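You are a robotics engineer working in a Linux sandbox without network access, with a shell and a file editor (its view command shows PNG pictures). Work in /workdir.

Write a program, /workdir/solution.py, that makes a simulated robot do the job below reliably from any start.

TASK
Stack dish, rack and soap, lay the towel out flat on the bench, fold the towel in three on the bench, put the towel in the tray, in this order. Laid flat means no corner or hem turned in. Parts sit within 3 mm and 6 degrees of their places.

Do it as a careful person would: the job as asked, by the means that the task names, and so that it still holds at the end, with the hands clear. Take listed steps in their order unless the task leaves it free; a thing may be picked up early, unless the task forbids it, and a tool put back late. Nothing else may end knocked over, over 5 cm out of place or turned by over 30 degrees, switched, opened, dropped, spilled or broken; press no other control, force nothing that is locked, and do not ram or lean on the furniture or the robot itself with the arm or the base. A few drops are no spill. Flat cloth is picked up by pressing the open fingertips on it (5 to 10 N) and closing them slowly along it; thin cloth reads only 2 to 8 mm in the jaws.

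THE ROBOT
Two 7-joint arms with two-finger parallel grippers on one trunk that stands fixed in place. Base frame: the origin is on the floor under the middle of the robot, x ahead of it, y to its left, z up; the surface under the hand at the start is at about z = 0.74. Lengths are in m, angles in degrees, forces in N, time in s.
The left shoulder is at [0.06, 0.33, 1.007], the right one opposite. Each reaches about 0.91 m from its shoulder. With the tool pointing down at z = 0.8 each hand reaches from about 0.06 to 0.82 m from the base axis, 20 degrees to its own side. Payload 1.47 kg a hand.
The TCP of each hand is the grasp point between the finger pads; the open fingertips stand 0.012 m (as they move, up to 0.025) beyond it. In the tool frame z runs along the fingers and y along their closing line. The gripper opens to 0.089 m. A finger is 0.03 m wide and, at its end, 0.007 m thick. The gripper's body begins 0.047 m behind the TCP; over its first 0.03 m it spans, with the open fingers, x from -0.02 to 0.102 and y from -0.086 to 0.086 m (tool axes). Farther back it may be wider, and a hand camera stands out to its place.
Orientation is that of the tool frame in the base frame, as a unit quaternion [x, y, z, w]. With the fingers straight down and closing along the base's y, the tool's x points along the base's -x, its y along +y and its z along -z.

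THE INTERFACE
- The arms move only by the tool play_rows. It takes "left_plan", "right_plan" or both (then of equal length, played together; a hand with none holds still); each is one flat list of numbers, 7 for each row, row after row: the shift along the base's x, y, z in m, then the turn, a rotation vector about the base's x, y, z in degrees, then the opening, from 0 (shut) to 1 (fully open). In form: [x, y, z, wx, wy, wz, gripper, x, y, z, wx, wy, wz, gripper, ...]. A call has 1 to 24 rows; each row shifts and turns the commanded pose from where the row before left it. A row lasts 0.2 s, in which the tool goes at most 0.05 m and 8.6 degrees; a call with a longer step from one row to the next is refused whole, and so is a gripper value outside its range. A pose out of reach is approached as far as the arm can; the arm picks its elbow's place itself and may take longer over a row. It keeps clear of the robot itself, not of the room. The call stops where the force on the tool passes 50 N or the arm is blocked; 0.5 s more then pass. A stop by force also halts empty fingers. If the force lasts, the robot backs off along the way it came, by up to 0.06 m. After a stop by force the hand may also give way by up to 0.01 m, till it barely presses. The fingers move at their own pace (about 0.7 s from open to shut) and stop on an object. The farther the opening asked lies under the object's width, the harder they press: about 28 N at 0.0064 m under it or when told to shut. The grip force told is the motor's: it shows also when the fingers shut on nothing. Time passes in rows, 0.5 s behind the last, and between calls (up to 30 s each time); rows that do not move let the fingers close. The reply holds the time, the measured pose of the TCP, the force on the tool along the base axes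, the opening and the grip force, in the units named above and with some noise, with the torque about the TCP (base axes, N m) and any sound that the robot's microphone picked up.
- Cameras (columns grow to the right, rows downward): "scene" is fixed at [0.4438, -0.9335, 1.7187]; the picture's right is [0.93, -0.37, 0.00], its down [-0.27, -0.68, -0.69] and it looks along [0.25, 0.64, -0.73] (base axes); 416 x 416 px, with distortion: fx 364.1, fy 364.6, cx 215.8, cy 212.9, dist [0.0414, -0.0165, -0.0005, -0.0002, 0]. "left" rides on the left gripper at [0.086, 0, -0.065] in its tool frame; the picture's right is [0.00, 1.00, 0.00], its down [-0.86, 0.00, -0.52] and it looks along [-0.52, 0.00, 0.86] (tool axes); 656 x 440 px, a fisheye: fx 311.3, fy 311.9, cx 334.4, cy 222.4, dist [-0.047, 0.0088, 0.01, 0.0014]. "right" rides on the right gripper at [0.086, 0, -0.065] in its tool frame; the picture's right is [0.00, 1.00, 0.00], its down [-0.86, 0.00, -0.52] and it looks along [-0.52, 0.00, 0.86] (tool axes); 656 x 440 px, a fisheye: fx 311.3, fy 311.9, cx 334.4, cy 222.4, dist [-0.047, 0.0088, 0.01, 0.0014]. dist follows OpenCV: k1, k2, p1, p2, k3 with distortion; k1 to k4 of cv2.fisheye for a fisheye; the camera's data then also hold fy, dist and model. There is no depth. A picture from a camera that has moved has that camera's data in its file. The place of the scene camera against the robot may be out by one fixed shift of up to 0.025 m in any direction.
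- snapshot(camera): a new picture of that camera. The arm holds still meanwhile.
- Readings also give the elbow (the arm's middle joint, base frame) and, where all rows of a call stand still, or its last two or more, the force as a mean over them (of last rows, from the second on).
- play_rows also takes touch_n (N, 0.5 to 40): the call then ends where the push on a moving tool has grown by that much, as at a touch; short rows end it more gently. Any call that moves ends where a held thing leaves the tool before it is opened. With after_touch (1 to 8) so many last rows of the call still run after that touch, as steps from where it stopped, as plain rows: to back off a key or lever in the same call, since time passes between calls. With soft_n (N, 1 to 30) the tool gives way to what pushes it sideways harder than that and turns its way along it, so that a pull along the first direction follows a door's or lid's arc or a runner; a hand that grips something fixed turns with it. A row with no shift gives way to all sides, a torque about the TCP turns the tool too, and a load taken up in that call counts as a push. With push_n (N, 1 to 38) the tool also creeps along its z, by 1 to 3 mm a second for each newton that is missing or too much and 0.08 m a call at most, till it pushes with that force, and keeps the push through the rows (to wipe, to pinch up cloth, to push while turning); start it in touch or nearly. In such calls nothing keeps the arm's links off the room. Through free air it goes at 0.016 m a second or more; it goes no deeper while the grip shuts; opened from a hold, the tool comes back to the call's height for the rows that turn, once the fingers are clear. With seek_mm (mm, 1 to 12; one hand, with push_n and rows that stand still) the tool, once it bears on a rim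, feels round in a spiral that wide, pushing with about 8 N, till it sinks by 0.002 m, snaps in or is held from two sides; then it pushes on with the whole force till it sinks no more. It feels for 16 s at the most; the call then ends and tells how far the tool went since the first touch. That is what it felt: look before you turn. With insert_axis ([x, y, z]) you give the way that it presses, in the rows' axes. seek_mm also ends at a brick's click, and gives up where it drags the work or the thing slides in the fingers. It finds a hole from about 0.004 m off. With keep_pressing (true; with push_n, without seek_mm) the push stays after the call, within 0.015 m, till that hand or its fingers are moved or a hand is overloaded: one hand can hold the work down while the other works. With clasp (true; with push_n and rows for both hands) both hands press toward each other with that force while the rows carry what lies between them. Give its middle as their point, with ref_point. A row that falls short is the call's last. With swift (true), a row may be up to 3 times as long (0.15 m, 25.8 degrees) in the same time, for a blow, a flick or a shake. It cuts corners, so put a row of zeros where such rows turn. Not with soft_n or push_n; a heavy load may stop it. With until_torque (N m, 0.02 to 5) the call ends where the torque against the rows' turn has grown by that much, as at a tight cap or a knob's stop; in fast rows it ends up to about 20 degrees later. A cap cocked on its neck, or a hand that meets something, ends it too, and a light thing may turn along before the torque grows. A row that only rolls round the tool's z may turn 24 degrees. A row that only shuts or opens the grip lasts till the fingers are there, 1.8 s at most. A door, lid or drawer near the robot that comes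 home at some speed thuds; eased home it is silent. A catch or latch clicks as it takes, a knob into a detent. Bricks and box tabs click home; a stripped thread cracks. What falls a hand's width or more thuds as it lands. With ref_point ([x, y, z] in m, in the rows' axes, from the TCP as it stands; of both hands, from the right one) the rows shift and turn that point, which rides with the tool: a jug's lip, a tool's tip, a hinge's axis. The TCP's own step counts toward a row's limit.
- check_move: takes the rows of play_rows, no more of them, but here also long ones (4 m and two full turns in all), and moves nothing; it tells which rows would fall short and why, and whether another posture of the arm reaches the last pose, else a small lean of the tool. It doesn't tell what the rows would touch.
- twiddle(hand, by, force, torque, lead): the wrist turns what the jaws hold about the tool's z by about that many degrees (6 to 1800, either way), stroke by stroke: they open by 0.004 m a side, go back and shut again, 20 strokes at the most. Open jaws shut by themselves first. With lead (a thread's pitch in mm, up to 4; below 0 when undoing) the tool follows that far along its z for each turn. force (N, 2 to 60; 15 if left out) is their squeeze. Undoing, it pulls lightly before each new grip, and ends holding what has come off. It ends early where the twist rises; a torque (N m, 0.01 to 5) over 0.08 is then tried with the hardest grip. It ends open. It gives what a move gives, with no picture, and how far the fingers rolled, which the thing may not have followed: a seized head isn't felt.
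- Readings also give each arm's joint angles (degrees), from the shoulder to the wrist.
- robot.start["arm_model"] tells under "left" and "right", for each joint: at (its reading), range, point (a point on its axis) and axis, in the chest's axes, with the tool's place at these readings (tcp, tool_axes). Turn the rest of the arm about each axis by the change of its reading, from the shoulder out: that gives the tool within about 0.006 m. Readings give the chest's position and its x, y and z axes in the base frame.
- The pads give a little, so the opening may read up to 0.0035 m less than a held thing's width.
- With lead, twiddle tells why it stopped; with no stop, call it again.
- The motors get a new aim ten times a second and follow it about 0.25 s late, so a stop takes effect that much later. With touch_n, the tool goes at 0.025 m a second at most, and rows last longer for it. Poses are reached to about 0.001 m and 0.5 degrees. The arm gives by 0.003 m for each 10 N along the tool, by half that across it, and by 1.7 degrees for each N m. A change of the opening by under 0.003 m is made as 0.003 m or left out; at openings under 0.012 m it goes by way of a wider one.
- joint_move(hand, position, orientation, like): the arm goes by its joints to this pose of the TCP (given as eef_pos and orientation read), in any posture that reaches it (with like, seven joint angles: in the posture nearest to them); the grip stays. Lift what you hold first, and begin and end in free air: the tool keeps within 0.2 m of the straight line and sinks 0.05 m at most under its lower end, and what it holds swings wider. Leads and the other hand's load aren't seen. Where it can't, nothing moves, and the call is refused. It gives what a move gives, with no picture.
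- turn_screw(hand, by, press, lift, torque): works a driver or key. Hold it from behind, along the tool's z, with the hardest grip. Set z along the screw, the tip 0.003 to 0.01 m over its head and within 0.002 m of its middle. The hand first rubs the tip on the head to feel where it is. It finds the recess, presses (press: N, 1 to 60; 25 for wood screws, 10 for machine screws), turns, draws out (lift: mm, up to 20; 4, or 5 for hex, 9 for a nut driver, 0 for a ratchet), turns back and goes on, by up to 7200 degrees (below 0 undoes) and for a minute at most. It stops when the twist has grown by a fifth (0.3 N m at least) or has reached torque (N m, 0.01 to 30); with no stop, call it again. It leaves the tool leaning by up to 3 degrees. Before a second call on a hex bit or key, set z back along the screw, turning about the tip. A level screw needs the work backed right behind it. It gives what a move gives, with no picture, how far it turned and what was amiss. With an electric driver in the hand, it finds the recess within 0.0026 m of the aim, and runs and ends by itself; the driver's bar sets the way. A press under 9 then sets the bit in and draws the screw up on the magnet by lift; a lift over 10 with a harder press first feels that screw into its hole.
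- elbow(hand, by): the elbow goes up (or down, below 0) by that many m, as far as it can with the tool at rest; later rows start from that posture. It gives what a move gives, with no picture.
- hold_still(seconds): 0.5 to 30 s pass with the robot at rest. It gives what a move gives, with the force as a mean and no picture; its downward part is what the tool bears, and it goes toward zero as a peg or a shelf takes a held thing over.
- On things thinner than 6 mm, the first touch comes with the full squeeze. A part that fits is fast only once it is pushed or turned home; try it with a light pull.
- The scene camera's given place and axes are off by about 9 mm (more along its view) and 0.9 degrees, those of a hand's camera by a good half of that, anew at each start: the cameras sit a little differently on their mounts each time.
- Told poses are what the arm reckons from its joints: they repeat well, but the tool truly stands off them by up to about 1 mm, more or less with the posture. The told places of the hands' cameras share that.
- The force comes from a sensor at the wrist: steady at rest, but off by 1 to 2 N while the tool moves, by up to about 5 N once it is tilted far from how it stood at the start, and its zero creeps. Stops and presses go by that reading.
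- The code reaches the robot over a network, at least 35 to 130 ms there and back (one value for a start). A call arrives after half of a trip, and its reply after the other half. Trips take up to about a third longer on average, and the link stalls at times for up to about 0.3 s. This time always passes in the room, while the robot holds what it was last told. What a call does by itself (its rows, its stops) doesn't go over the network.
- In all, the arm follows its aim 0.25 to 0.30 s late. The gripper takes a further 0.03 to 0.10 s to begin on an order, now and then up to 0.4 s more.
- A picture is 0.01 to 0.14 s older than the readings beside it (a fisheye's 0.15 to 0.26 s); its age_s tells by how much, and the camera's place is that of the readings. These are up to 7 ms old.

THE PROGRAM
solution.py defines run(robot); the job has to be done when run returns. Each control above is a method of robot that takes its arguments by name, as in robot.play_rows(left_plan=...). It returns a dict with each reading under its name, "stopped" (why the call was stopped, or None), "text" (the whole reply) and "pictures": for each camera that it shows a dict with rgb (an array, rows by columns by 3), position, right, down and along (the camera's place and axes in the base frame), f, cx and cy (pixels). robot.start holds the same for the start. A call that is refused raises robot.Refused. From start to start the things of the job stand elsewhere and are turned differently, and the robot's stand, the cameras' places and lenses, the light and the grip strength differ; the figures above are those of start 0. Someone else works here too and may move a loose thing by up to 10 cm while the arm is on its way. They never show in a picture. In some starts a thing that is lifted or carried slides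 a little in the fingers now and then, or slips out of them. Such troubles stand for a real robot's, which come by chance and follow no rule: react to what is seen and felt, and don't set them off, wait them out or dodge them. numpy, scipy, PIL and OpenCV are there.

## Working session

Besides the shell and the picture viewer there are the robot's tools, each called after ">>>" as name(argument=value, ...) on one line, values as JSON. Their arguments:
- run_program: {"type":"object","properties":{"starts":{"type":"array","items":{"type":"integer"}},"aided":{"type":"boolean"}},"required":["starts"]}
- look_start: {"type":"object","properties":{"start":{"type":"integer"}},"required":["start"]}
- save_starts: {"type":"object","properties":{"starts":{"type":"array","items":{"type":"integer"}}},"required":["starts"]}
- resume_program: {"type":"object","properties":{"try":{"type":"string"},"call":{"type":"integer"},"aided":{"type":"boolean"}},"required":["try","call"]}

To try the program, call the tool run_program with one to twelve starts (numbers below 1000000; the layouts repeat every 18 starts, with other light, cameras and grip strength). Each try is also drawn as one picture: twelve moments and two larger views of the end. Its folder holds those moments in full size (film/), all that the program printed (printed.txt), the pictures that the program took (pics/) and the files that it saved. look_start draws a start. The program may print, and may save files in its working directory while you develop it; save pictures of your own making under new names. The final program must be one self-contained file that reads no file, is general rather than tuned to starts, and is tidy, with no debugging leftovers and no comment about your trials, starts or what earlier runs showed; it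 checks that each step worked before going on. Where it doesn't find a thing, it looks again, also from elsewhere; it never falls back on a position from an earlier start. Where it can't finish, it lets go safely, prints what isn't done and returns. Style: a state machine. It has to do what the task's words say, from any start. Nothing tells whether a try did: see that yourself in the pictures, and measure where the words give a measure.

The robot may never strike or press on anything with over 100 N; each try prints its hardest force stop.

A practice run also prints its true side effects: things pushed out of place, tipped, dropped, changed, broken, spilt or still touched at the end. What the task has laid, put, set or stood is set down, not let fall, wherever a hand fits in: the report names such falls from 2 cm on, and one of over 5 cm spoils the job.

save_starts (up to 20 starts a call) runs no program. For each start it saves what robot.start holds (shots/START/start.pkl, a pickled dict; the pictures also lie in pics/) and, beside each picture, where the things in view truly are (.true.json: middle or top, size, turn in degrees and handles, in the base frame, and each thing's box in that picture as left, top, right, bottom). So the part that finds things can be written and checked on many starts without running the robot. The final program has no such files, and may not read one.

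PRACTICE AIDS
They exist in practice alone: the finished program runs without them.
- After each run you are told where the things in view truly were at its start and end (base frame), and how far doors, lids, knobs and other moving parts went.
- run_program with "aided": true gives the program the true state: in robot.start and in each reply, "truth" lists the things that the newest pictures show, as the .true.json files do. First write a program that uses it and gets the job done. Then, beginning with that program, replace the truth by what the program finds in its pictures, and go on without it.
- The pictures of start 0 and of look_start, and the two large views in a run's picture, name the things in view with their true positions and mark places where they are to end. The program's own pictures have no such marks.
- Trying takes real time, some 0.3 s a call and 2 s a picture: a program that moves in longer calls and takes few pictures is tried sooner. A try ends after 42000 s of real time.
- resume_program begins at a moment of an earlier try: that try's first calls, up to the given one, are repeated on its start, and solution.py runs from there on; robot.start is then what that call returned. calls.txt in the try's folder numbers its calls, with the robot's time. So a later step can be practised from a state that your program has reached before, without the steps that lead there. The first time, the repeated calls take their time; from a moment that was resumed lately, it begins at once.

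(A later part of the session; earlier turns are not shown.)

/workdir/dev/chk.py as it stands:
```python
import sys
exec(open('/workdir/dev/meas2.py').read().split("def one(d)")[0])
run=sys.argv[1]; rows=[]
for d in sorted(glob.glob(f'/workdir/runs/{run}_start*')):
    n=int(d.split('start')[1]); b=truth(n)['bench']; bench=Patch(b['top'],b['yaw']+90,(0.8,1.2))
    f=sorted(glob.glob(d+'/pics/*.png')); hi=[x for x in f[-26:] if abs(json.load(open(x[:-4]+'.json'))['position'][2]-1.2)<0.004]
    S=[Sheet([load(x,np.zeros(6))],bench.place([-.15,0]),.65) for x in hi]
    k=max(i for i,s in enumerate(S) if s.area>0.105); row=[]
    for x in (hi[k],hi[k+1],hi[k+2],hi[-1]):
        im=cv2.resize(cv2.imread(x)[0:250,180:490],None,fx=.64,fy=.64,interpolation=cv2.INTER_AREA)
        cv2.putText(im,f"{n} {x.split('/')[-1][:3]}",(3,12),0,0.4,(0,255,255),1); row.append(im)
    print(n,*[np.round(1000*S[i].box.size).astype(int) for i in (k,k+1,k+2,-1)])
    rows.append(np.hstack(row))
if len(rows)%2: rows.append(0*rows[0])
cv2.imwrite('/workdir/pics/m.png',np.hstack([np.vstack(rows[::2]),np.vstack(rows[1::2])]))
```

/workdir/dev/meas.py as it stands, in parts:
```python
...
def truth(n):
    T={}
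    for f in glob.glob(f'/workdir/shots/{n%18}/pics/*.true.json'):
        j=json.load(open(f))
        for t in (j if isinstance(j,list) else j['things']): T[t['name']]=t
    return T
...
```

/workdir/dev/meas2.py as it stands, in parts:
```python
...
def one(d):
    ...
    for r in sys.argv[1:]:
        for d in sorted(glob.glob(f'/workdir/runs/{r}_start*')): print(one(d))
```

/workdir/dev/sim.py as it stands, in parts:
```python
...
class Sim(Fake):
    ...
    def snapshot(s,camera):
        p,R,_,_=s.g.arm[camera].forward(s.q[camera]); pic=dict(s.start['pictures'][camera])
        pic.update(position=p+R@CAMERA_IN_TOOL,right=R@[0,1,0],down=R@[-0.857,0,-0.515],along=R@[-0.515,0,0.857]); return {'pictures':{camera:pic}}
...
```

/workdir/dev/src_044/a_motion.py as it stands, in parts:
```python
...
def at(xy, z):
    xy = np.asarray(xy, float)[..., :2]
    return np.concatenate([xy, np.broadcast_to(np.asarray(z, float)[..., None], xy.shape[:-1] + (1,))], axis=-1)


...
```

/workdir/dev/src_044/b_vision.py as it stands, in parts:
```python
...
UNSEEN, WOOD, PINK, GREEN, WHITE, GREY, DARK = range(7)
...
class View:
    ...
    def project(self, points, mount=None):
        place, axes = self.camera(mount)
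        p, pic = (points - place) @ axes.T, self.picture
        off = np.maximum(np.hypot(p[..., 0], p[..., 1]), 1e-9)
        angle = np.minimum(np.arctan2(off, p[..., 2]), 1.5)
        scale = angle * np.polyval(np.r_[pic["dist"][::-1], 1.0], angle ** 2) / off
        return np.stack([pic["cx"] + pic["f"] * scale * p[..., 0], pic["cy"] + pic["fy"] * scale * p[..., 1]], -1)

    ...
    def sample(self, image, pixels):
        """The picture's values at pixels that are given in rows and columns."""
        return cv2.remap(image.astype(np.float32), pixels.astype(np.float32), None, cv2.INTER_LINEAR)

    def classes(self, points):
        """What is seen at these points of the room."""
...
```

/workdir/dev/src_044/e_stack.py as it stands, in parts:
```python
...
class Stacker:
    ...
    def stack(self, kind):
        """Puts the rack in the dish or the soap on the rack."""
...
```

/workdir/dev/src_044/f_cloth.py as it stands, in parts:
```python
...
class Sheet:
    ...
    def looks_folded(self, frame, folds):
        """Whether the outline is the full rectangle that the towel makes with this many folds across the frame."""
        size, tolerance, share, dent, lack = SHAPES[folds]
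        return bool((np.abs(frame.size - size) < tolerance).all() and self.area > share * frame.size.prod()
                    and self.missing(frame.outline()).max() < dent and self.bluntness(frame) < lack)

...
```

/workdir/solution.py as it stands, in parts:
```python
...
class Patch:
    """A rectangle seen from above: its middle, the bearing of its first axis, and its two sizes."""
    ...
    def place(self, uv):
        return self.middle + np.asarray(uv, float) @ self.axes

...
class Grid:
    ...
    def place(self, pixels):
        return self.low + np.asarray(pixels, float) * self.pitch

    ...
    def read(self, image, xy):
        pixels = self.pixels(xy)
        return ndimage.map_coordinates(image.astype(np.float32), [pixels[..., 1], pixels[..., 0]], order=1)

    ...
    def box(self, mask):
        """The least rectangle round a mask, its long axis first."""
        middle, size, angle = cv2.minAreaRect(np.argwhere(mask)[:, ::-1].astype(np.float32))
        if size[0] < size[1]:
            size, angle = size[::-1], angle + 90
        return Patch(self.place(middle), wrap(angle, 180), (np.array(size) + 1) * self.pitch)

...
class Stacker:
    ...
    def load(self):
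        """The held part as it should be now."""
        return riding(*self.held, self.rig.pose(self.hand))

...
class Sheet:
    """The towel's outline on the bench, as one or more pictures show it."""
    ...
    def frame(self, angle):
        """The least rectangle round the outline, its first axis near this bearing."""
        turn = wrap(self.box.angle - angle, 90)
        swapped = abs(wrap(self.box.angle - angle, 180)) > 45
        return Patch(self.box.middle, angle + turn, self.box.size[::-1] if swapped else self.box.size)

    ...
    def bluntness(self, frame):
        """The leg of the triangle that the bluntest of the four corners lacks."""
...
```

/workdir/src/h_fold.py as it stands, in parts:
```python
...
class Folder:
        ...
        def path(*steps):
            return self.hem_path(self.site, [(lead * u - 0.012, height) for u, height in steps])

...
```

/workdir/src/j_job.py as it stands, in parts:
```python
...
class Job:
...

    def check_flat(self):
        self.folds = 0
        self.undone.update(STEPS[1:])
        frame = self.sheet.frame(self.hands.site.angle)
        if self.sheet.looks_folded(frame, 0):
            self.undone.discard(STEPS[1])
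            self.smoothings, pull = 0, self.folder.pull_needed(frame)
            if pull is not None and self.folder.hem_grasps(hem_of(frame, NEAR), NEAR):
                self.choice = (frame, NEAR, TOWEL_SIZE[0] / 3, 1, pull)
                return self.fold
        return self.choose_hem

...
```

View /workdir/pics/m.png

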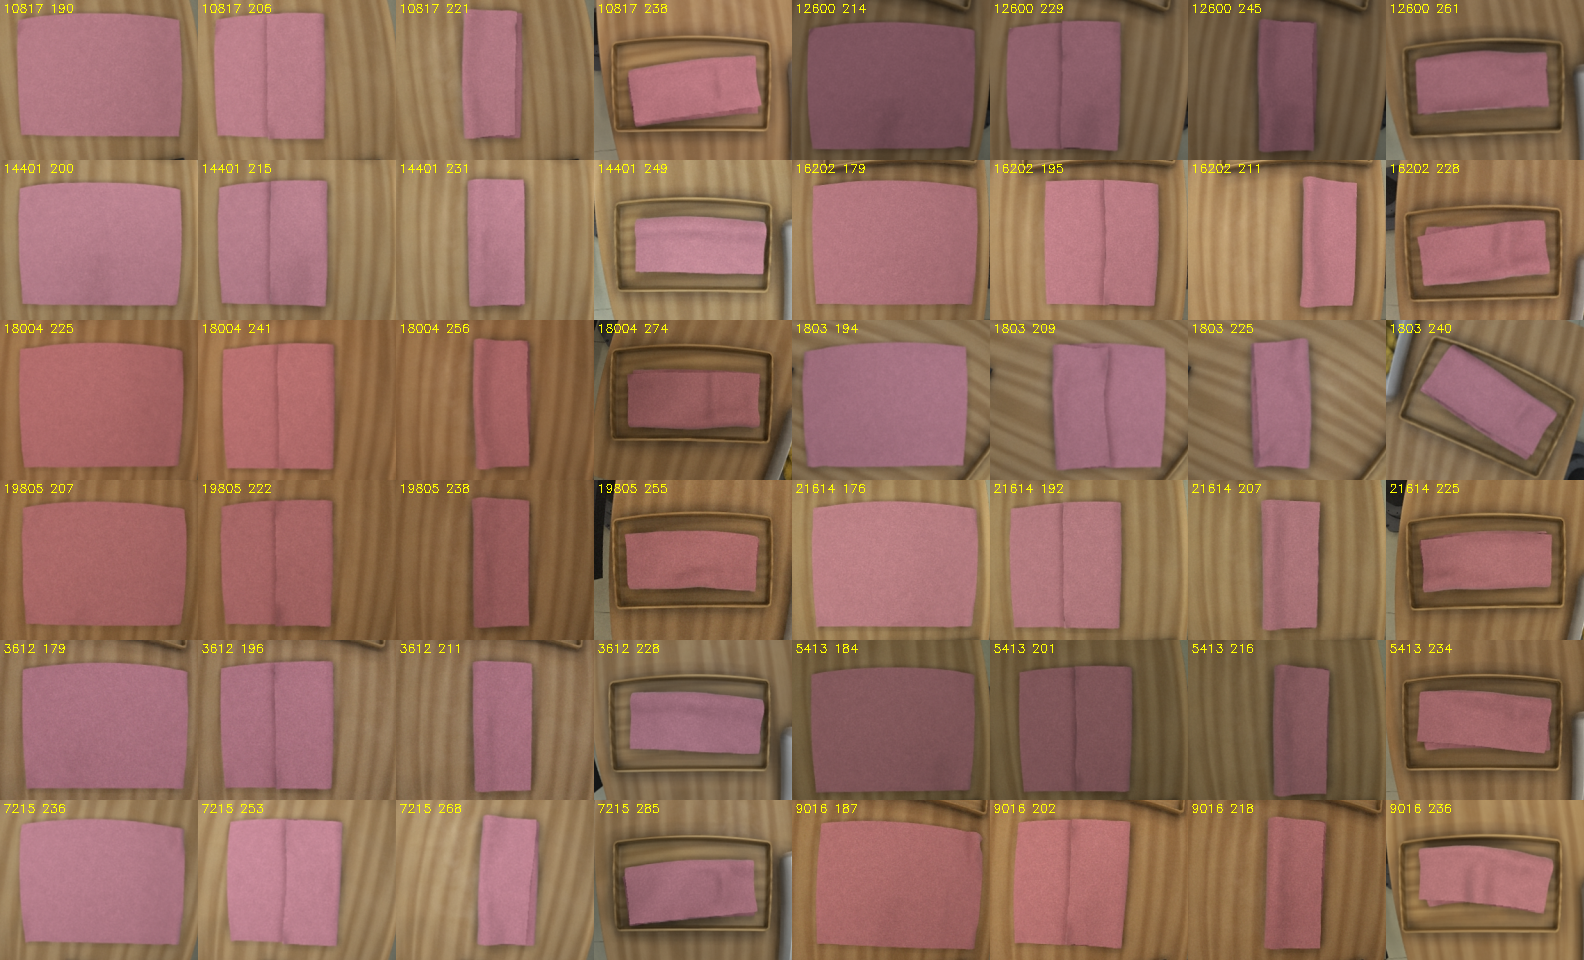

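```bash
cd /workdir && python3 - <<'EOF'
import cv2,numpy as np
ims=[]
for s,k,x in ((10817,190,195),(12600,214,190),(9016,187,400)):
    im=cv2.imread(f'runs/047_start{s}/pics/{k}_left.png')[20:100,x:x+80].astype(np.float32)
    im=np.clip(im*150/im.mean(),0,255).astype(np.uint8)
    im=cv2.resize(im,None,fx=5,fy=5,interpolation=cv2.INTER_CUBIC); cv2.putText(im,str(s),(3,14),0,.5,(0,0,0),1); ims.append(im)
cv2.imwrite('pics/m.png',np.hstack(ims))
EOF
sed -n 24,50p runs/047_start1803/calls.txt | tr '\n' ';'
```

```text
24 53.6 s play_rows;25 55.3 s play_rows;26 55.4 s snapshot;27 57.5 s play_rows;28 57.6 s snapshot;29 59.8 s play_rows;30 62.1 s play_rows;31 62.2 s snapshot;32 67.7 s play_rows;33 71.0 s play_rows;34 73.7 s play_rows;35 75.9 s play_rows;36 76.8 s play_rows;37 81.5 s play_rows;38 81.6 s snapshot;39 84.3 s play_rows;40 84.4 s snapshot;41 85.9 s play_rows;42 86.0 s snapshot;43 88.4 s play_rows;44 89.8 s play_rows;45 93.3 s play_rows;46 94.4 s play_rows;47 95.4 s play_rows;48 96.5 s play_rows;49 97.5 s play_rows;50 97.6 s snapshot;
```

View /workdir/pics/m.png

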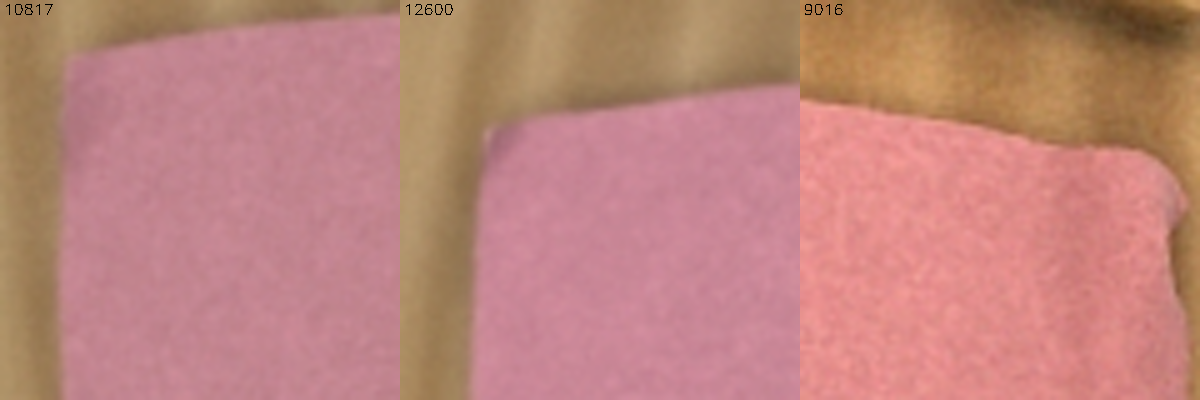

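```bash
cd /workdir && ls runs/047_start9016/pics/*.png | xargs -n1 basename | tail -13 | tr '\n' ' '; grep snapshot runs/047_start9016/calls.txt | tail -11 | tr '\n' ';'; echo; sed -n 1320,1326p solution.py; sed -n 1384,1404p solution.py; python3 - <<'EOF'
exec(open('/workdir/dev/meas2.py').read().split("def one(d)")[0])
for run in ('042','043','044','047'):
  out=[]
  for d in sorted(glob.glob(f'/workdir/runs/{run}_start*')):
    n=int(d.split('start')[1]); b=truth(n)['bench']; bench=Patch(b['top'],b['yaw']+90,(0.8,1.2))
    f=sorted(glob.glob(d+'/pics/*.png')); hi=[x for x in f[-26:] if abs(json.load(open(x[:-4]+'.json'))['position'][2]-1.2)<0.004]
    for x in hi[::-1]:
        s=Sheet([load(x,np.zeros(6))],bench.place([-.15,0]),.65)
        if s.area>0.105: break
    out.append(f"{n}:{1000*np.max(s.bluntness(s.frame(s.box.angle))):.1f}")
  print(*out)
EOF
```

```text
146_left.png 148_left.png 166_left.png 171_left.png 187_left.png 190_left.png 202_left.png 206_left.png 218_left.png 221_right.png 229_right.png 236_right.png 240_left.png 135 283.3 s snapshot;139 291.9 s snapshot;153 322.0 s snapshot;156 328.6 s snapshot;167 350.1 s snapshot;170 356.7 s snapshot;181 378.5 s snapshot;184 385.0 s snapshot;191 401.1 s snapshot;198 414.2 s snapshot;201 422.2 s snapshot;
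LAYER = 0.006
# By the number of folds: the outline's size and its tolerance, the least share of its box that it fills,
# its deepest dent, and the most that a corner may lack.
SHAPES = (((0.403, 0.304), (0.012, 0.012), 0.955, 0.015, 0.012),
          ((0.266, 0.306), (0.02, 0.02), 0.925, 0.022, 0.024),
          ((0.137, 0.31), (0.026, 0.03), 0.85, 0.035, 0.05))

    def frame(self, angle):
        """The least rectangle round the outline, its first axis near this bearing."""
        turn = wrap(self.box.angle - angle, 90)
        swapped = abs(wrap(self.box.angle - angle, 180)) > 45
        return Patch(self.box.middle, angle + turn, self.box.size[::-1] if swapped else self.box.size)

    def looks_folded(self, frame, folds):
        """Whether the outline is the full rectangle that the towel makes with this many folds across the frame."""
        size, tolerance, share, dent, lack = SHAPES[folds]
        return bool((np.abs(frame.size - size) < tolerance).all() and self.area > share * frame.size.prod()
                    and self.missing(frame.outline()).max() < dent and self.bluntness(frame) < lack)

    def bluntness(self, frame):
        """The leg of the triangle that the bluntest of the four corners lacks."""
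        legs = []
        for signs in itertools.product((-1, 1), repeat=2):
            uv = frame.local(self.outline) * signs
            near = uv[uv.sum(1) > uv.sum(1).max() - 0.035]
            legs.append(near.max(0).sum() - near.sum(1).max())
        return max(legs)

54:8.0 55:6.0 56:8.8 57:7.7 58:8.1 59:6.2 60:8.0 61:8.0 62:8.0 63:7.5 64:8.0 65:6.1
66:8.2 67:10.0 68:6.4 69:8.0 70:10.0 71:6.2 72:6.1 73:8.1 74:7.5 75:6.6 76:7.9 77:6.6
123460:8.4 180003:7.0 270006:6.4 360007:8.0 450008:8.7 540009:6.0 630010:6.7 654335:7.7 720011:6.3 810013:6.0 900014:6.4 990015:6.0
10817:6.0 12600:8.3 14401:8.0 16202:6.7 18004:8.0 1803:7.1 19805:10.0 21614:6.0 3612:6.3 5413:6.0 7215:7.9 9016:10.0
```

```bash
cd /workdir && cp solution.py dev/solution_047.py && cat > solution.py <<'EOF'
import numpy as np
def run(robot):
    r=robot.snapshot(camera="left")
    for t in r["truth"]:
        if t["name"]=="towel":
            c=np.array(t["own_corners"]); print(t)
            print("sides",np.round(np.linalg.norm((c-np.roll(c,-1,0))[:,:2],axis=1),3),"diagonals",np.round(np.linalg.norm((c[:2]-c[2:])[:,:2],axis=1),3))
EOF
python3 -c "import solution"
```

```text
(no output)
```

>>> resume_program(try="047_start9016", call=153, aided=true)

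```text
start 9016: the program ran to its end; ended at 322 s after 1 calls; force stops 0; side effects: none; picture: runs/048_start9016/film.png
truly, at the start (base frame, m): white soap dish middle [0.553, 0.39, 0.763], turned -33.0 degrees; slatted soap rack middle [0.451, 0.29, 0.762], turned 99.0 degrees; green soap middle [0.353, 0.304, 0.765], turned -44.0 degrees; towel middle [0.457, 0.017, 0.765], its own corners [[0.46, -0.077, 0.743], [0.519, 0.008, 0.743], [0.506, 0.13, 0.743], [0.421, -0.049, 0.786]], 20% lying open; bench top [0.667, -0.029, 0.74], turned -91.0 degrees; tray inside top [0.475, -0.307, 0.745], turned -99.0 degrees; small black work board middle [0.455, 0.308, 0.746], turned -74.0 degrees; tray middle [0.475, -0.307, 0.754], turned -99.0 degrees
truly, at the end (base frame, m): white soap dish middle [0.549, 0.346, 0.763], turned -75.0 degrees; slatted soap rack middle [0.55, 0.346, 0.768], turned 106.0 degrees; green soap middle [0.55, 0.346, 0.789], turned -75.0 degrees; towel middle [0.517, 0.014, 0.743], its own corners [[0.705, -0.143, 0.745], [0.723, 0.155, 0.746], [0.328, 0.166, 0.743], [0.319, -0.112, 0.745]], 99% lying open; bench top [0.667, -0.029, 0.74], turned -91.0 degrees; tray inside top [0.475, -0.307, 0.745], turned -99.0 degrees; tray middle [0.475, -0.307, 0.754], turned -99.0 degrees; small black work board middle [0.455, 0.308, 0.746], turned -74.0 degrees
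{'name': 'towel', 'centre': [0.517, 0.014, 0.743], 'corners': [[0.328, 0.166, 0.743], [0.319, -0.112, 0.745], [0.705, -0.143, 0.745], [0.723, 0.155, 0.746]], 'top_z': 0.757, 'own_corners': [[0.705, -0.143, 0.745], [0.723, 0.155, 0.746], [0.328, 0.166, 0.743], [0.319, -0.112, 0.745]], 'lies_open': 0.99}
sides [0.299 0.395 0.278 0.387] diagonals [0.487 0.484]
```

```bash
cd /workdir && cp dev/solution_047.py solution.py && sed -n 530,561p solution.py && grep -n "^TINTS" -A2 solution.py; sed -n 1373,1376p solution.py; cat > dev/meas3.py <<'EOF'
exec(open('/workdir/dev/meas2.py').read().split("def one(d)")[0])
import os
if not os.path.exists('/workdir/dev/flats.pkl'):
    L=[]
    for d in sorted(sum([glob.glob(f'/workdir/runs/{r}_start*') for r in ('042','043','044','047')],[])):
        n=int(d.split('start')[1]); b=truth(n)['bench']; bench=Patch(b['top'],b['yaw']+90,(0.8,1.2))
        f=sorted(glob.glob(d+'/pics/*.png')); hi=[x for x in f[-26:] if abs(json.load(open(x[:-4]+'.json'))['position'][2]-1.2)<0.004]
        for x in hi[::-1]:
            s=Sheet([load(x,np.zeros(6))],bench.place([-.15,0]),.65)
            if s.area>0.105: break
        L.append((n,x,s.box.middle))
    pickle.dump(L,open('/workdir/dev/flats.pkl','wb'))
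R=[]
for n,x,mid in pickle.load(open('/workdir/dev/flats.pkl','rb')):
    v=load(x,np.zeros(6)); s=Sheet([v],mid,.35); fr=s.frame(s.box.angle)
    for signs in itertools.product((-1,1),repeat=2):
        t=np.arange(-0.015,0.07,0.0005); uv=np.stack(np.meshgrid(t,t,indexing='ij'),-1)
        P=at(fr.place((fr.size/2-uv)*signs),np.full(uv.shape[:2],s.z)); pink=v.classes(P)==PINK
        eu,ev=t[pink.argmax(0)],t[pink.argmax(1)]   # eu(v), ev(u)
        k=t>0.016; a,b=np.polyfit(t[k],eu[k],1),np.polyfit(t[k],ev[k],1)
        wav=max(np.ptp(eu[k]-np.polyval(a,t[k])),np.ptp(ev[k]-np.polyval(b,t[k])))
        q=uv[pink]; blunt=(q[:,0]-np.polyval(a,q[:,1])+q[:,1]-np.polyval(b,q[:,0])).min()
        im=v.sample(v.rgb,v.project(P))[...,::-1]; im=np.clip(im*150/im.mean(),0,255).astype(np.uint8).copy()
        R.append((1000*blunt,1000*wav,n,im))
A=np.array([r[:2] for r in R]); print(np.round(np.percentile(A,[5,25,50,75,90,95,98,100],axis=0).T,1))
rows=[]
for k in (0,1):
    row=[]
    for b,w,n,im in sorted(R,key=lambda r:-r[k])[:9]:
        im=im.copy(); cv2.putText(im,f"{n} b{b:.1f} w{w:.1f}",(3,160),0,.42,(0,0,0),1); row.append(im)
    rows.append(np.hstack(row))
cv2.imwrite('/workdir/pics/m.png',np.vstack(rows))
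EOF
python3 dev/meas3.py
```

```text
class Grid:
    """Points on a level plane, laid out like a picture's pixels."""

    def __init__(self, middle, half, z, pitch):
        self.pitch = pitch
        self.low = np.asarray(middle[:2], float) - half
        steps = np.arange(int(2 * half / pitch) + 1) * pitch
        self.points = at(self.low + np.stack(np.meshgrid(steps, steps), -1), z)

    def place(self, pixels):
        return self.low + np.asarray(pixels, float) * self.pitch

    def pixels(self, xy):
        return (np.asarray(xy)[..., :2] - self.low) / self.pitch

    def read(self, image, xy):
        pixels = self.pixels(xy)
        return ndimage.map_coordinates(image.astype(np.float32), [pixels[..., 1], pixels[..., 0]], order=1)

    def blobs(self, mask, least_area):
        """The connected parts of a mask, the largest first."""
        labels, count = ndimage.label(mask)
        areas = np.bincount(labels.ravel(), minlength=count + 1)[1:] * self.pitch ** 2
        return [labels == k + 1 for k in np.argsort(-areas) if areas[k] >= least_area]

    def box(self, mask):
        """The least rectangle round a mask, its long axis first."""
        middle, size, angle = cv2.minAreaRect(np.argwhere(mask)[:, ::-1].astype(np.float32))
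        if size[0] < size[1]:
            size, angle = size[::-1], angle + 90
        return Patch(self.place(middle), wrap(angle, 180), (np.array(size) + 1) * self.pitch)

458:TINTS = {WOOD: (0.0, 0.0), PINK: (0.15, 0.38), GREEN: (-0.41, 0.02), GREY: (-0.21, 0.30)}
459-BENCH_SIZE = (0.8, 1.2)
460-TRAY_SIZE, TRAY_WALL = (0.365, 0.215), 0.008
    def missing(self, xy):
        """How far these points are from the cloth."""
        return self.grid.read(ndimage.distance_transform_edt(~self.mask) * self.grid.pitch, xy)

[[0.8 2.  2.8 3.8 4.8 5.3 5.7 6.5]
 [0.8 1.  1.3 1.6 2.  2.2 2.9 8.6]]
```

View /workdir/pics/m.png

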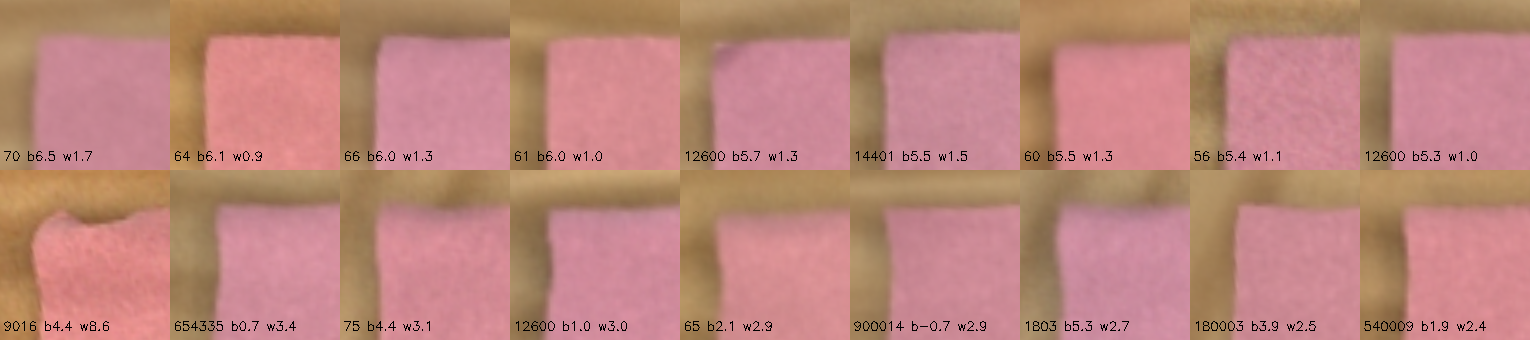

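```bash
cd /workdir && python3 - <<'EOF'
def sub(f,a,b):
    s=open(f).read(); assert s.count(a)==1,(f,a,s.count(a)); open(f,'w').write(s.replace(a,b))
sub('src/f_cloth.py','''        return max(legs)

''','''        return max(legs)

    def waviness(self, frame, pitch=0.0005):
        """How far the edges stray from straight lines near the corners, as they do where a tip is curled."""
        along, waves = np.arange(0.016, 0.07, 0.001), []
        inset = np.stack(np.meshgrid(along, np.arange(-0.006, 0.025, pitch)), -1)
        for u, v, order in itertools.product((-1, 1), repeat=3):
            points = at(frame.place((frame.size / 2 - inset[..., ::order]) * (u, v)), self.z)
            edge = pitch * np.any([view.classes(points) == PINK for view in self.views], axis=0).sum(0)
            waves.append(np.ptp(edge - np.polyval(np.polyfit(along, edge, 1), along)))
        return max(waves)

''')
sub('src/j_job.py','''    def check_flat(self):
''','''    def check_flat(self):
        """Flat is a full rectangle with straight edges; a slight wave that outlasts five smoothings is let be."""
''')
sub('src/j_job.py','''        if self.sheet.looks_folded(frame, 0):
''','''        if self.sheet.looks_folded(frame, 0) and self.sheet.waviness(frame) < (0.005 if self.smoothings < 5 else 0.01):
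''')
EOF
python3 - <<'EOF'
exec(open('/workdir/dev/meas2.py').read().split("def one(d)")[0])
import time
R=[]
for n,x,mid in pickle.load(open('/workdir/dev/flats.pkl','rb')):
    s=Sheet([load(x,np.zeros(6))],mid,.35); t=time.time(); R.append((round(1000*float(s.waviness(s.frame(s.box.angle))),1),n))
print(sorted(R)[::-1][:8],np.median([r[0] for r in R]),time.time()-t)
EOF
dev/mk.sh; awk 'length>120' solution.py | wc -l; python3 -c "print([n%18 for n in (9016,23406,25207,27008,28809,30610,32411,34203,36015,37816,39617,41400)])"
```

```text
[(8.6, 9016), (3.3, 654335), (3.1, 75), (3.0, 12600), (2.9, 900014), (2.9, 65), (2.7, 1803), (2.4, 540009)] 1.8 0.007375240325927734
smoke ok
0
[16, 6, 7, 8, 9, 10, 11, 3, 15, 16, 17, 0]
```

>>> run_program(starts=[9016,23406,25207,27008,28809,30610,32411,34203,36015,37816,39617,41400], aided=false)

```text
start 9016: the program ran to its end; ended at 449 s after 222 calls; force stops 0; side effects: none; picture: runs/049_start9016/film.png
truly, at the start (base frame, m): white soap dish middle [0.553, 0.39, 0.763], turned -33.0 degrees; slatted soap rack middle [0.451, 0.29, 0.762], turned 99.0 degrees; green soap middle [0.353, 0.304, 0.765], turned -44.0 degrees; towel middle [0.457, 0.017, 0.765], its own corners [[0.46, -0.077, 0.743], [0.519, 0.008, 0.743], [0.506, 0.13, 0.743], [0.421, -0.049, 0.786]], 20% lying open; bench top [0.667, -0.029, 0.74], turned -91.0 degrees; tray inside top [0.475, -0.307, 0.745], turned -99.0 degrees; small black work board middle [0.455, 0.308, 0.746], turned -74.0 degrees; tray middle [0.475, -0.307, 0.754], turned -99.0 degrees
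truly, at the end (base frame, m): white soap dish middle [0.545, 0.347, 0.763], turned -75.0 degrees; slatted soap rack middle [0.545, 0.347, 0.768], turned 105.0 degrees; green soap middle [0.545, 0.346, 0.789], turned -75.0 degrees; towel middle [0.487, -0.3, 0.755], its own corners [[0.612, -0.39, 0.754], [0.327, -0.324, 0.764], [0.352, -0.221, 0.753], [0.633, -0.287, 0.769]], 34% lying open; bench top [0.667, -0.029, 0.74], turned -91.0 degrees; tray inside top [0.475, -0.307, 0.745], turned -99.0 degrees; small black work board middle [0.455, 0.308, 0.746], turned -74.0 degrees; tray middle [0.475, -0.307, 0.754], turned -99.0 degrees
set_dish: something is under the dish
Done.

start 23406: the program ran to its end; ended at 597 s after 306 calls; force stops 0; side effects: none; picture: runs/049_start23406/film.png
truly, at the start (base frame, m): white soap dish middle [0.531, 0.143, 0.763], turned -22.0 degrees; slatted soap rack middle [0.422, 0.283, 0.756], turned -79.0 degrees; green soap middle [0.318, 0.286, 0.765], turned 127.0 degrees; towel middle [0.51, -0.123, 0.765], its own corners [[0.484, -0.221, 0.743], [0.57, -0.147, 0.743], [0.599, -0.031, 0.743], [0.438, -0.18, 0.777]], 21% lying open; bench top [0.65, -0.137, 0.74], turned -91.0 degrees; tray inside top [0.452, -0.421, 0.745], turned -95.0 degrees; tray middle [0.452, -0.421, 0.754], turned -95.0 degrees; small black work board middle [0.419, 0.217, 0.746], turned -93.0 degrees
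truly, at the end (base frame, m): white soap dish middle [0.52, 0.229, 0.763], turned -92.0 degrees; slatted soap rack middle [0.52, 0.23, 0.768], turned -92.0 degrees; green soap middle [0.522, 0.23, 0.789], turned 88.0 degrees; towel middle [0.444, -0.43, 0.755], its own corners [[0.586, -0.387, 0.77], [0.298, -0.394, 0.762], [0.291, -0.495, 0.758], [0.585, -0.497, 0.763]], 33% lying open; bench top [0.65, -0.137, 0.74], turned -91.0 degrees; tray inside top [0.452, -0.421, 0.745], turned -95.0 degrees; tray middle [0.452, -0.421, 0.754], turned -95.0 degrees; small black work board middle [0.419, 0.217, 0.746], turned -93.0 degrees
set_soap: the soap has been moved
Done.

start 25207: the program ran to its end; ended at 486 s after 228 calls; force stops 0; side effects: none; picture: runs/049_start25207/film.png
truly, at the start (base frame, m): white soap dish middle [0.575, 0.317, 0.763], turned 42.0 degrees; slatted soap rack middle [0.359, 0.312, 0.756], turned 63.0 degrees; green soap middle [0.36, 0.203, 0.765], turned -12.0 degrees; towel middle [0.511, -0.093, 0.765], its own corners [[0.526, -0.189, 0.743], [0.572, -0.091, 0.743], [0.552, 0.028, 0.743], [0.51, -0.167, 0.802]], 21% lying open; bench top [0.657, -0.114, 0.74], turned -93.0 degrees; tray inside top [0.482, -0.408, 0.745], turned -89.0 degrees; small black work board middle [0.46, 0.246, 0.746], turned -83.0 degrees; tray middle [0.482, -0.408, 0.754], turned -89.0 degrees
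truly, at the end (base frame, m): white soap dish middle [0.536, 0.287, 0.763], turned 8.0 degrees; slatted soap rack middle [0.536, 0.287, 0.768], turned -172.0 degrees; green soap middle [0.536, 0.288, 0.789], turned 8.0 degrees; towel middle [0.48, -0.407, 0.755], its own corners [[0.331, -0.347, 0.769], [0.625, -0.352, 0.758], [0.62, -0.453, 0.767], [0.331, -0.456, 0.754]], 33% lying open; bench top [0.657, -0.114, 0.74], turned -93.0 degrees; tray inside top [0.482, -0.408, 0.745], turned -89.0 degrees; small black work board middle [0.46, 0.246, 0.746], turned -83.0 degrees; tray middle [0.482, -0.408, 0.754], turned -89.0 degrees
set_rack: the rack has been moved
set_soap: a move was stopped: stopped in row 10 (left hand): the held thing left the tool; the commanded pose is now the measured one
Done.

start 27008: the program ran to its end; ended at 458 s after 219 calls; force stops 0; side effects: none; picture: runs/049_start27008/film.png
truly, at the start (base frame, m): white soap dish middle [0.494, 0.271, 0.763], turned -79.0 degrees; slatted soap rack middle [0.394, 0.252, 0.762], turned -77.0 degrees; green soap middle [0.303, 0.235, 0.765], turned -83.0 degrees; towel middle [0.407, -0.033, 0.762], its own corners [[0.403, -0.127, 0.743], [0.475, -0.049, 0.744], [0.493, 0.046, 0.743], [0.294, -0.061, 0.743]], 24% lying open; bench top [0.601, -0.115, 0.74], turned -92.0 degrees; tray inside top [0.418, -0.43, 0.745], turned -83.0 degrees; small black work board middle [0.406, 0.254, 0.746], turned -79.0 degrees; tray middle [0.418, -0.43, 0.754], turned -83.0 degrees
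truly, at the end (base frame, m): white soap dish middle [0.494, 0.271, 0.763], turned -79.0 degrees; slatted soap rack middle [0.494, 0.27, 0.768], turned -79.0 degrees; green soap middle [0.493, 0.271, 0.789], turned -79.0 degrees; towel middle [0.414, -0.439, 0.754], its own corners [[0.267, -0.392, 0.766], [0.559, -0.378, 0.764], [0.563, -0.485, 0.755], [0.274, -0.505, 0.755]], 34% lying open; bench top [0.601, -0.115, 0.74], turned -92.0 degrees; tray inside top [0.418, -0.43, 0.745], turned -83.0 degrees; small black work board middle [0.406, 0.254, 0.746], turned -79.0 degrees; tray middle [0.418, -0.43, 0.754], turned -83.0 degrees
Done.

start 28809: the program ran to its end; ended at 420 s after 197 calls; force stops 0; side effects: none; picture: runs/049_start28809/film.png
truly, at the start (base frame, m): white soap dish middle [0.559, 0.327, 0.763], turned 97.0 degrees; slatted soap rack middle [0.438, 0.323, 0.756], turned 87.0 degrees; green soap middle [0.396, 0.213, 0.765], turned 157.0 degrees; towel middle [0.546, -0.005, 0.766], its own corners [[0.549, -0.098, 0.743], [0.607, -0.01, 0.743], [0.591, 0.107, 0.743], [0.545, -0.06, 0.799]], 19% lying open; bench top [0.686, -0.065, 0.74], turned -86.0 degrees; tray inside top [0.53, -0.371, 0.745], turned -103.0 degrees; small black work board middle [0.444, 0.281, 0.746], turned -86.0 degrees; tray middle [0.53, -0.371, 0.754], turned -103.0 degrees
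truly, at the end (base frame, m): white soap dish middle [0.543, 0.285, 0.763], turned 92.0 degrees; slatted soap rack middle [0.543, 0.285, 0.768], turned 93.0 degrees; green soap middle [0.543, 0.285, 0.789], turned 93.0 degrees; towel middle [0.528, -0.357, 0.756], its own corners [[0.642, -0.458, 0.763], [0.369, -0.364, 0.763], [0.404, -0.265, 0.768], [0.676, -0.363, 0.77]], 33% lying open; bench top [0.686, -0.065, 0.74], turned -86.0 degrees; tray inside top [0.53, -0.371, 0.745], turned -103.0 degrees; small black work board middle [0.444, 0.281, 0.746], turned -86.0 degrees; tray middle [0.53, -0.371, 0.754], turned -103.0 degrees
Done.

start 30610: the program ran to its end; ended at 443 s after 215 calls; force stops 0; side effects: none; picture: runs/049_start30610/film.png
truly, at the start (base frame, m): white soap dish middle [0.57, 0.35, 0.763], turned 54.0 degrees; slatted soap rack middle [0.437, 0.316, 0.762], turned -93.0 degrees; green soap middle [0.344, 0.324, 0.765], turned -99.0 degrees; towel middle [0.488, 0.053, 0.768], its own corners [[0.48, -0.036, 0.743], [0.553, 0.04, 0.744], [0.564, 0.17, 0.743], [0.463, -0.02, 0.793]], 20% lying open; bench top [0.688, -0.055, 0.74], turned -87.0 degrees; tray inside top [0.523, -0.447, 0.745], turned -95.0 degrees; small black work board middle [0.449, 0.315, 0.746], turned -95.0 degrees
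truly, at the end (base frame, m): white soap dish middle [0.549, 0.322, 0.763], turned 85.0 degrees; slatted soap rack middle [0.549, 0.323, 0.768], turned -95.0 degrees; green soap middle [0.55, 0.322, 0.789], turned -95.0 degrees; towel middle [0.523, -0.442, 0.754], its own corners [[0.656, -0.512, 0.761], [0.367, -0.468, 0.762], [0.385, -0.37, 0.756], [0.674, -0.405, 0.762]], 35% lying open; bench top [0.688, -0.055, 0.74], turned -87.0 degrees; tray inside top [0.523, -0.447, 0.745], turned -95.0 degrees; small black work board middle [0.449, 0.315, 0.746], turned -95.0 degrees; tray middle [0.523, -0.447, 0.754], turned -95.0 degrees
Done.

start 32411: the program ran to its end; ended at 450 s after 219 calls; force stops 0; side effects: none; picture: runs/049_start32411/film.png
truly, at the start (base frame, m): white soap dish middle [0.587, 0.325, 0.763], turned -84.0 degrees; slatted soap rack middle [0.461, 0.298, 0.762], turned -92.0 degrees; green soap middle [0.371, 0.361, 0.765], turned 153.0 degrees; towel middle [0.52, -0.103, 0.765], its own corners [[0.504, -0.202, 0.743], [0.58, -0.119, 0.744], [0.596, -0.016, 0.743], [0.459, -0.161, 0.78]], 20% lying open; bench top [0.691, -0.068, 0.74], turned -87.0 degrees; tray inside top [0.535, -0.367, 0.745], turned -94.0 degrees; small black work board middle [0.473, 0.297, 0.746], turned -94.0 degrees; tray middle [0.535, -0.367, 0.754], turned -94.0 degrees
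truly, at the end (base frame, m): white soap dish middle [0.574, 0.304, 0.763], turned -94.0 degrees; slatted soap rack middle [0.573, 0.304, 0.768], turned -94.0 degrees; green soap middle [0.574, 0.303, 0.789], turned 86.0 degrees; towel middle [0.544, -0.375, 0.754], its own corners [[0.685, -0.321, 0.757], [0.401, -0.314, 0.757], [0.394, -0.423, 0.768], [0.686, -0.431, 0.765]], 34% lying open; bench top [0.691, -0.068, 0.74], turned -87.0 degrees; tray inside top [0.535, -0.367, 0.745], turned -94.0 degrees; small black work board middle [0.473, 0.297, 0.746], turned -94.0 degrees; tray middle [0.535, -0.367, 0.754], turned -94.0 degrees
Done.

start 34203: the program ran to its end; ended at 487 s after 226 calls; force stops 0; side effects: none; picture: runs/049_start34203/film.png
truly, at the start (base frame, m): white soap dish middle [0.394, 0.759, 0.763], turned -102.0 degrees; slatted soap rack middle [0.3, 0.663, 0.762], turned -66.0 degrees; green soap middle [0.214, 0.61, 0.765], turned 109.0 degrees; towel middle [0.562, 0.38, 0.765], its own corners [[0.591, 0.294, 0.743], [0.626, 0.394, 0.743], [0.591, 0.499, 0.743], [0.537, 0.304, 0.786]], 20% lying open; bench top [0.689, 0.444, 0.74], turned -59.0 degrees; tray inside top [0.718, 0.084, 0.745], turned -71.0 degrees; tray middle [0.718, 0.084, 0.754], turned -71.0 degrees; small black work board middle [0.311, 0.667, 0.746], turned -68.0 degrees
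truly, at the end (base frame, m): white soap dish middle [0.399, 0.72, 0.763], turned -68.0 degrees; slatted soap rack middle [0.399, 0.719, 0.768], turned -68.0 degrees; green soap middle [0.399, 0.719, 0.789], turned 112.0 degrees; towel middle [0.721, 0.072, 0.755], its own corners [[0.564, 0.098, 0.762], [0.851, 0.156, 0.772], [0.871, 0.048, 0.768], [0.592, -0.008, 0.756]], 33% lying open; bench top [0.689, 0.444, 0.74], turned -59.0 degrees; tray inside top [0.718, 0.084, 0.745], turned -71.0 degrees; small black work board middle [0.311, 0.667, 0.746], turned -68.0 degrees
Done.

start 36015: the program ran to its end; ended at 451 s after 222 calls; force stops 0; side effects: none; picture: runs/049_start36015/film.png
truly, at the start (base frame, m): white soap dish middle [0.614, 0.096, 0.763], turned -144.0 degrees; slatted soap rack middle [0.488, 0.168, 0.756], turned 77.0 degrees; green soap middle [0.388, 0.192, 0.765], turned 67.0 degrees; towel middle [0.45, -0.067, 0.767], its own corners [[0.429, -0.155, 0.743], [0.51, -0.088, 0.743], [0.531, 0.025, 0.743], [0.418, -0.137, 0.796]], 20% lying open; bench top [0.655, -0.194, 0.74], turned -99.0 degrees; tray inside top [0.443, -0.53, 0.745], turned -103.0 degrees; small black work board middle [0.522, 0.202, 0.746], turned -107.0 degrees
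truly, at the end (base frame, m): white soap dish middle [0.61, 0.19, 0.763], turned -107.0 degrees; slatted soap rack middle [0.609, 0.19, 0.768], turned 73.0 degrees; green soap middle [0.609, 0.191, 0.789], turned 73.0 degrees; towel middle [0.444, -0.523, 0.756], its own corners [[0.559, -0.624, 0.762], [0.285, -0.54, 0.763], [0.32, -0.439, 0.769], [0.595, -0.522, 0.768]], 32% lying open; bench top [0.655, -0.194, 0.74], turned -99.0 degrees; tray inside top [0.443, -0.53, 0.745], turned -103.0 degrees; small black work board middle [0.522, 0.202, 0.746], turned -107.0 degrees; tray middle [0.443, -0.53, 0.754], turned -103.0 degrees
Done.

start 37816: the program ran to its end; ended at 549 s after 252 calls; force stops 0; side effects: none; picture: runs/049_start37816/film.png
truly, at the start (base frame, m): white soap dish middle [0.553, 0.39, 0.763], turned -33.0 degrees; slatted soap rack middle [0.451, 0.29, 0.762], turned 99.0 degrees; green soap middle [0.353, 0.304, 0.765], turned -44.0 degrees; towel middle [0.457, 0.017, 0.765], its own corners [[0.46, -0.077, 0.743], [0.519, 0.008, 0.743], [0.506, 0.13, 0.743], [0.421, -0.049, 0.786]], 20% lying open; bench top [0.667, -0.029, 0.74], turned -91.0 degrees; tray inside top [0.475, -0.307, 0.745], turned -99.0 degrees; small black work board middle [0.455, 0.308, 0.746], turned -74.0 degrees; tray middle [0.475, -0.307, 0.754], turned -99.0 degrees
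truly, at the end (base frame, m): white soap dish middle [0.55, 0.349, 0.763], turned -75.0 degrees; slatted soap rack middle [0.55, 0.349, 0.768], turned 105.0 degrees; green soap middle [0.55, 0.35, 0.789], turned -75.0 degrees; towel middle [0.484, -0.31, 0.755], its own corners [[0.606, -0.399, 0.758], [0.322, -0.319, 0.759], [0.353, -0.223, 0.756], [0.633, -0.298, 0.77]], 34% lying open; bench top [0.667, -0.029, 0.74], turned -91.0 degrees; tray inside top [0.475, -0.307, 0.745], turned -99.0 degrees; small black work board middle [0.455, 0.308, 0.746], turned -74.0 degrees; tray middle [0.475, -0.307, 0.754], turned -99.0 degrees
set_soap: the soap has been moved
Done.

start 39617: the program ran to its end; ended at 406 s after 200 calls; force stops 0; side effects: none; picture: runs/049_start39617/film.png
truly, at the start (base frame, m): white soap dish middle [0.546, 0.438, 0.763], turned -106.0 degrees; slatted soap rack middle [0.419, 0.416, 0.756], turned -82.0 degrees; green soap middle [0.352, 0.256, 0.762], turned -104.0 degrees; towel middle [0.47, -0.041, 0.766], its own corners [[0.483, -0.135, 0.743], [0.53, -0.038, 0.743], [0.51, 0.083, 0.743], [0.44, -0.132, 0.776]], 20% lying open; bench top [0.684, 0.023, 0.74], turned -81.0 degrees; tray inside top [0.552, -0.337, 0.745], turned -89.0 degrees; small black work board middle [0.449, 0.358, 0.746], turned -82.0 degrees
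truly, at the end (base frame, m): white soap dish middle [0.535, 0.386, 0.763], turned -82.0 degrees; slatted soap rack middle [0.535, 0.385, 0.768], turned -82.0 degrees; green soap middle [0.535, 0.386, 0.789], turned -83.0 degrees; towel middle [0.558, -0.349, 0.756], its own corners [[0.695, -0.292, 0.768], [0.411, -0.308, 0.757], [0.411, -0.421, 0.767], [0.704, -0.402, 0.759]], 33% lying open; bench top [0.684, 0.023, 0.74], turned -81.0 degrees; tray inside top [0.552, -0.337, 0.745], turned -89.0 degrees; small black work board middle [0.449, 0.358, 0.746], turned -82.0 degrees; tray middle [0.552, -0.337, 0.754], turned -89.0 degrees
Done.

start 41400: the program ran to its end; ended at 565 s after 258 calls; force stops 0; side effects: none; picture: runs/049_start41400/film.png
truly, at the start (base frame, m): white soap dish middle [0.648, 0.344, 0.762], turned 146.0 degrees; slatted soap rack middle [0.499, 0.274, 0.762], turned -81.0 degrees; green soap middle [0.407, 0.263, 0.765], turned -87.0 degrees; towel middle [0.526, 0.056, 0.764], its own corners [[0.499, -0.046, 0.743], [0.585, 0.03, 0.743], [0.617, 0.137, 0.743], [0.449, 0.002, 0.772]], 21% lying open; bench top [0.699, -0.065, 0.74], turned -94.0 degrees; tray inside top [0.519, -0.361, 0.745], turned -104.0 degrees; small black work board middle [0.511, 0.275, 0.746], turned -83.0 degrees; tray middle [0.519, -0.361, 0.754], turned -104.0 degrees
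truly, at the end (base frame, m): white soap dish middle [0.608, 0.301, 0.763], turned 97.0 degrees; slatted soap rack middle [0.609, 0.301, 0.768], turned -83.0 degrees; green soap middle [0.608, 0.302, 0.789], turned -83.0 degrees; towel middle [0.504, -0.356, 0.755], its own corners [[0.621, -0.453, 0.756], [0.345, -0.362, 0.76], [0.374, -0.269, 0.754], [0.652, -0.347, 0.768]], 34% lying open; bench top [0.699, -0.065, 0.74], turned -94.0 degrees; tray inside top [0.519, -0.361, 0.745], turned -104.0 degrees; small black work board middle [0.511, 0.275, 0.746], turned -83.0 degrees; tray middle [0.519, -0.361, 0.754], turned -104.0 degrees
set_rack: a move was stopped: stopped in row 11 (left hand): the held thing left the tool; the commanded pose is now the measured one
set_soap: the soap has been moved
Done.
```

```bash
cd /workdir && cmp solution.py runs/049_start41400/solution.py && echo "solution.py = run 049" && sed -i 's/for i in (k,k+1,k+2,-1)\])/for i in (k,k+1,k+2,-1)],"wave",round(1000*S[k].waviness(S[k].frame(S[k].box.angle)),1))/' dev/chk.py && python3 dev/chk.py 049 && python3 dev/meas2.py 049 | awk '{printf "%s over %s; ",$1,$NF}' && echo && OMP_NUM_THREADS=1 timeout 450 python3 dev/meas.py 049 | sed 's/free.*r-d/r-d/; s/ s-d \[[^]]*\]//; s/ sup.*//'
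```

```text
solution.py = run 049
23406 [397 297] [302 264] [312 134] [310 138] wave 1.6
25207 [403 303] [308 268] [318 136] [313 138] wave 1.7
27008 [398 297] [302 263] [313 132] [306 139] wave 1.6
28809 [413 310] [316 275] [326 138] [307 138] wave 2.1
30610 [402 304] [310 267] [316 138] [307 148] wave 1.7
32411 [402 302] [306 270] [312 140] [312 145] wave 1.1
34203 [413 311] [316 274] [326 139] [321 146] wave 1.4
36015 [401 303] [308 268] [317 136] [315 136] wave 2.1
37816 [409 312] [316 273] [323 141] [323 148] wave 2.0
39617 [404 306] [310 270] [318 138] [313 140] wave 1.2
41400 [396 307] [310 262] [318 136] [312 147] wave 3.1
9016 [408 308] [312 276] [323 140] [325 146] wave 4.5
23406 over -16; 25207 over -25; 27008 over -25; 28809 over -16; 30610 over -24; 32411 over -20; 34203 over -2; 36015 over -26; 37816 over -19; 39617 over -13; 41400 over -12; 9016 over -13; 
23406 r-d [0.1 0.2] |s-d| 1.7 |s-r| 1.4
25207 r-d [-0.3 -0.4] |s-d| 1.1 |s-r| 1.5
27008 r-d [-0.4 -0.8] |s-d| 1.2 |s-r| 1.2
28809 r-d [-0.6 -0.2] |s-d| 0.6 |s-r| 0.1
30610 r-d [-0.1  0.8] |s-d| 0.8 |s-r| 1.0
32411 r-d [-0.2 -0.1] |s-d| 1.2 |s-r| 1.1
34203 r-d [-0.4 -0.9] |s-d| 0.8 |s-r| 0.4
36015 r-d [-0.6  0.1] |s-d| 0.9 |s-r| 0.5
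37816 r-d [-0.5 -0.1] |s-d| 0.8 |s-r| 0.9
39617 r-d [ 0.3 -0.5] |s-d| 0.4 |s-r| 0.8
41400 r-d [1.  0.1] |s-d| 0.5 |s-r| 0.9
9016 r-d [-0.1 -0.2] |s-d| 1.0 |s-r| 0.8
```

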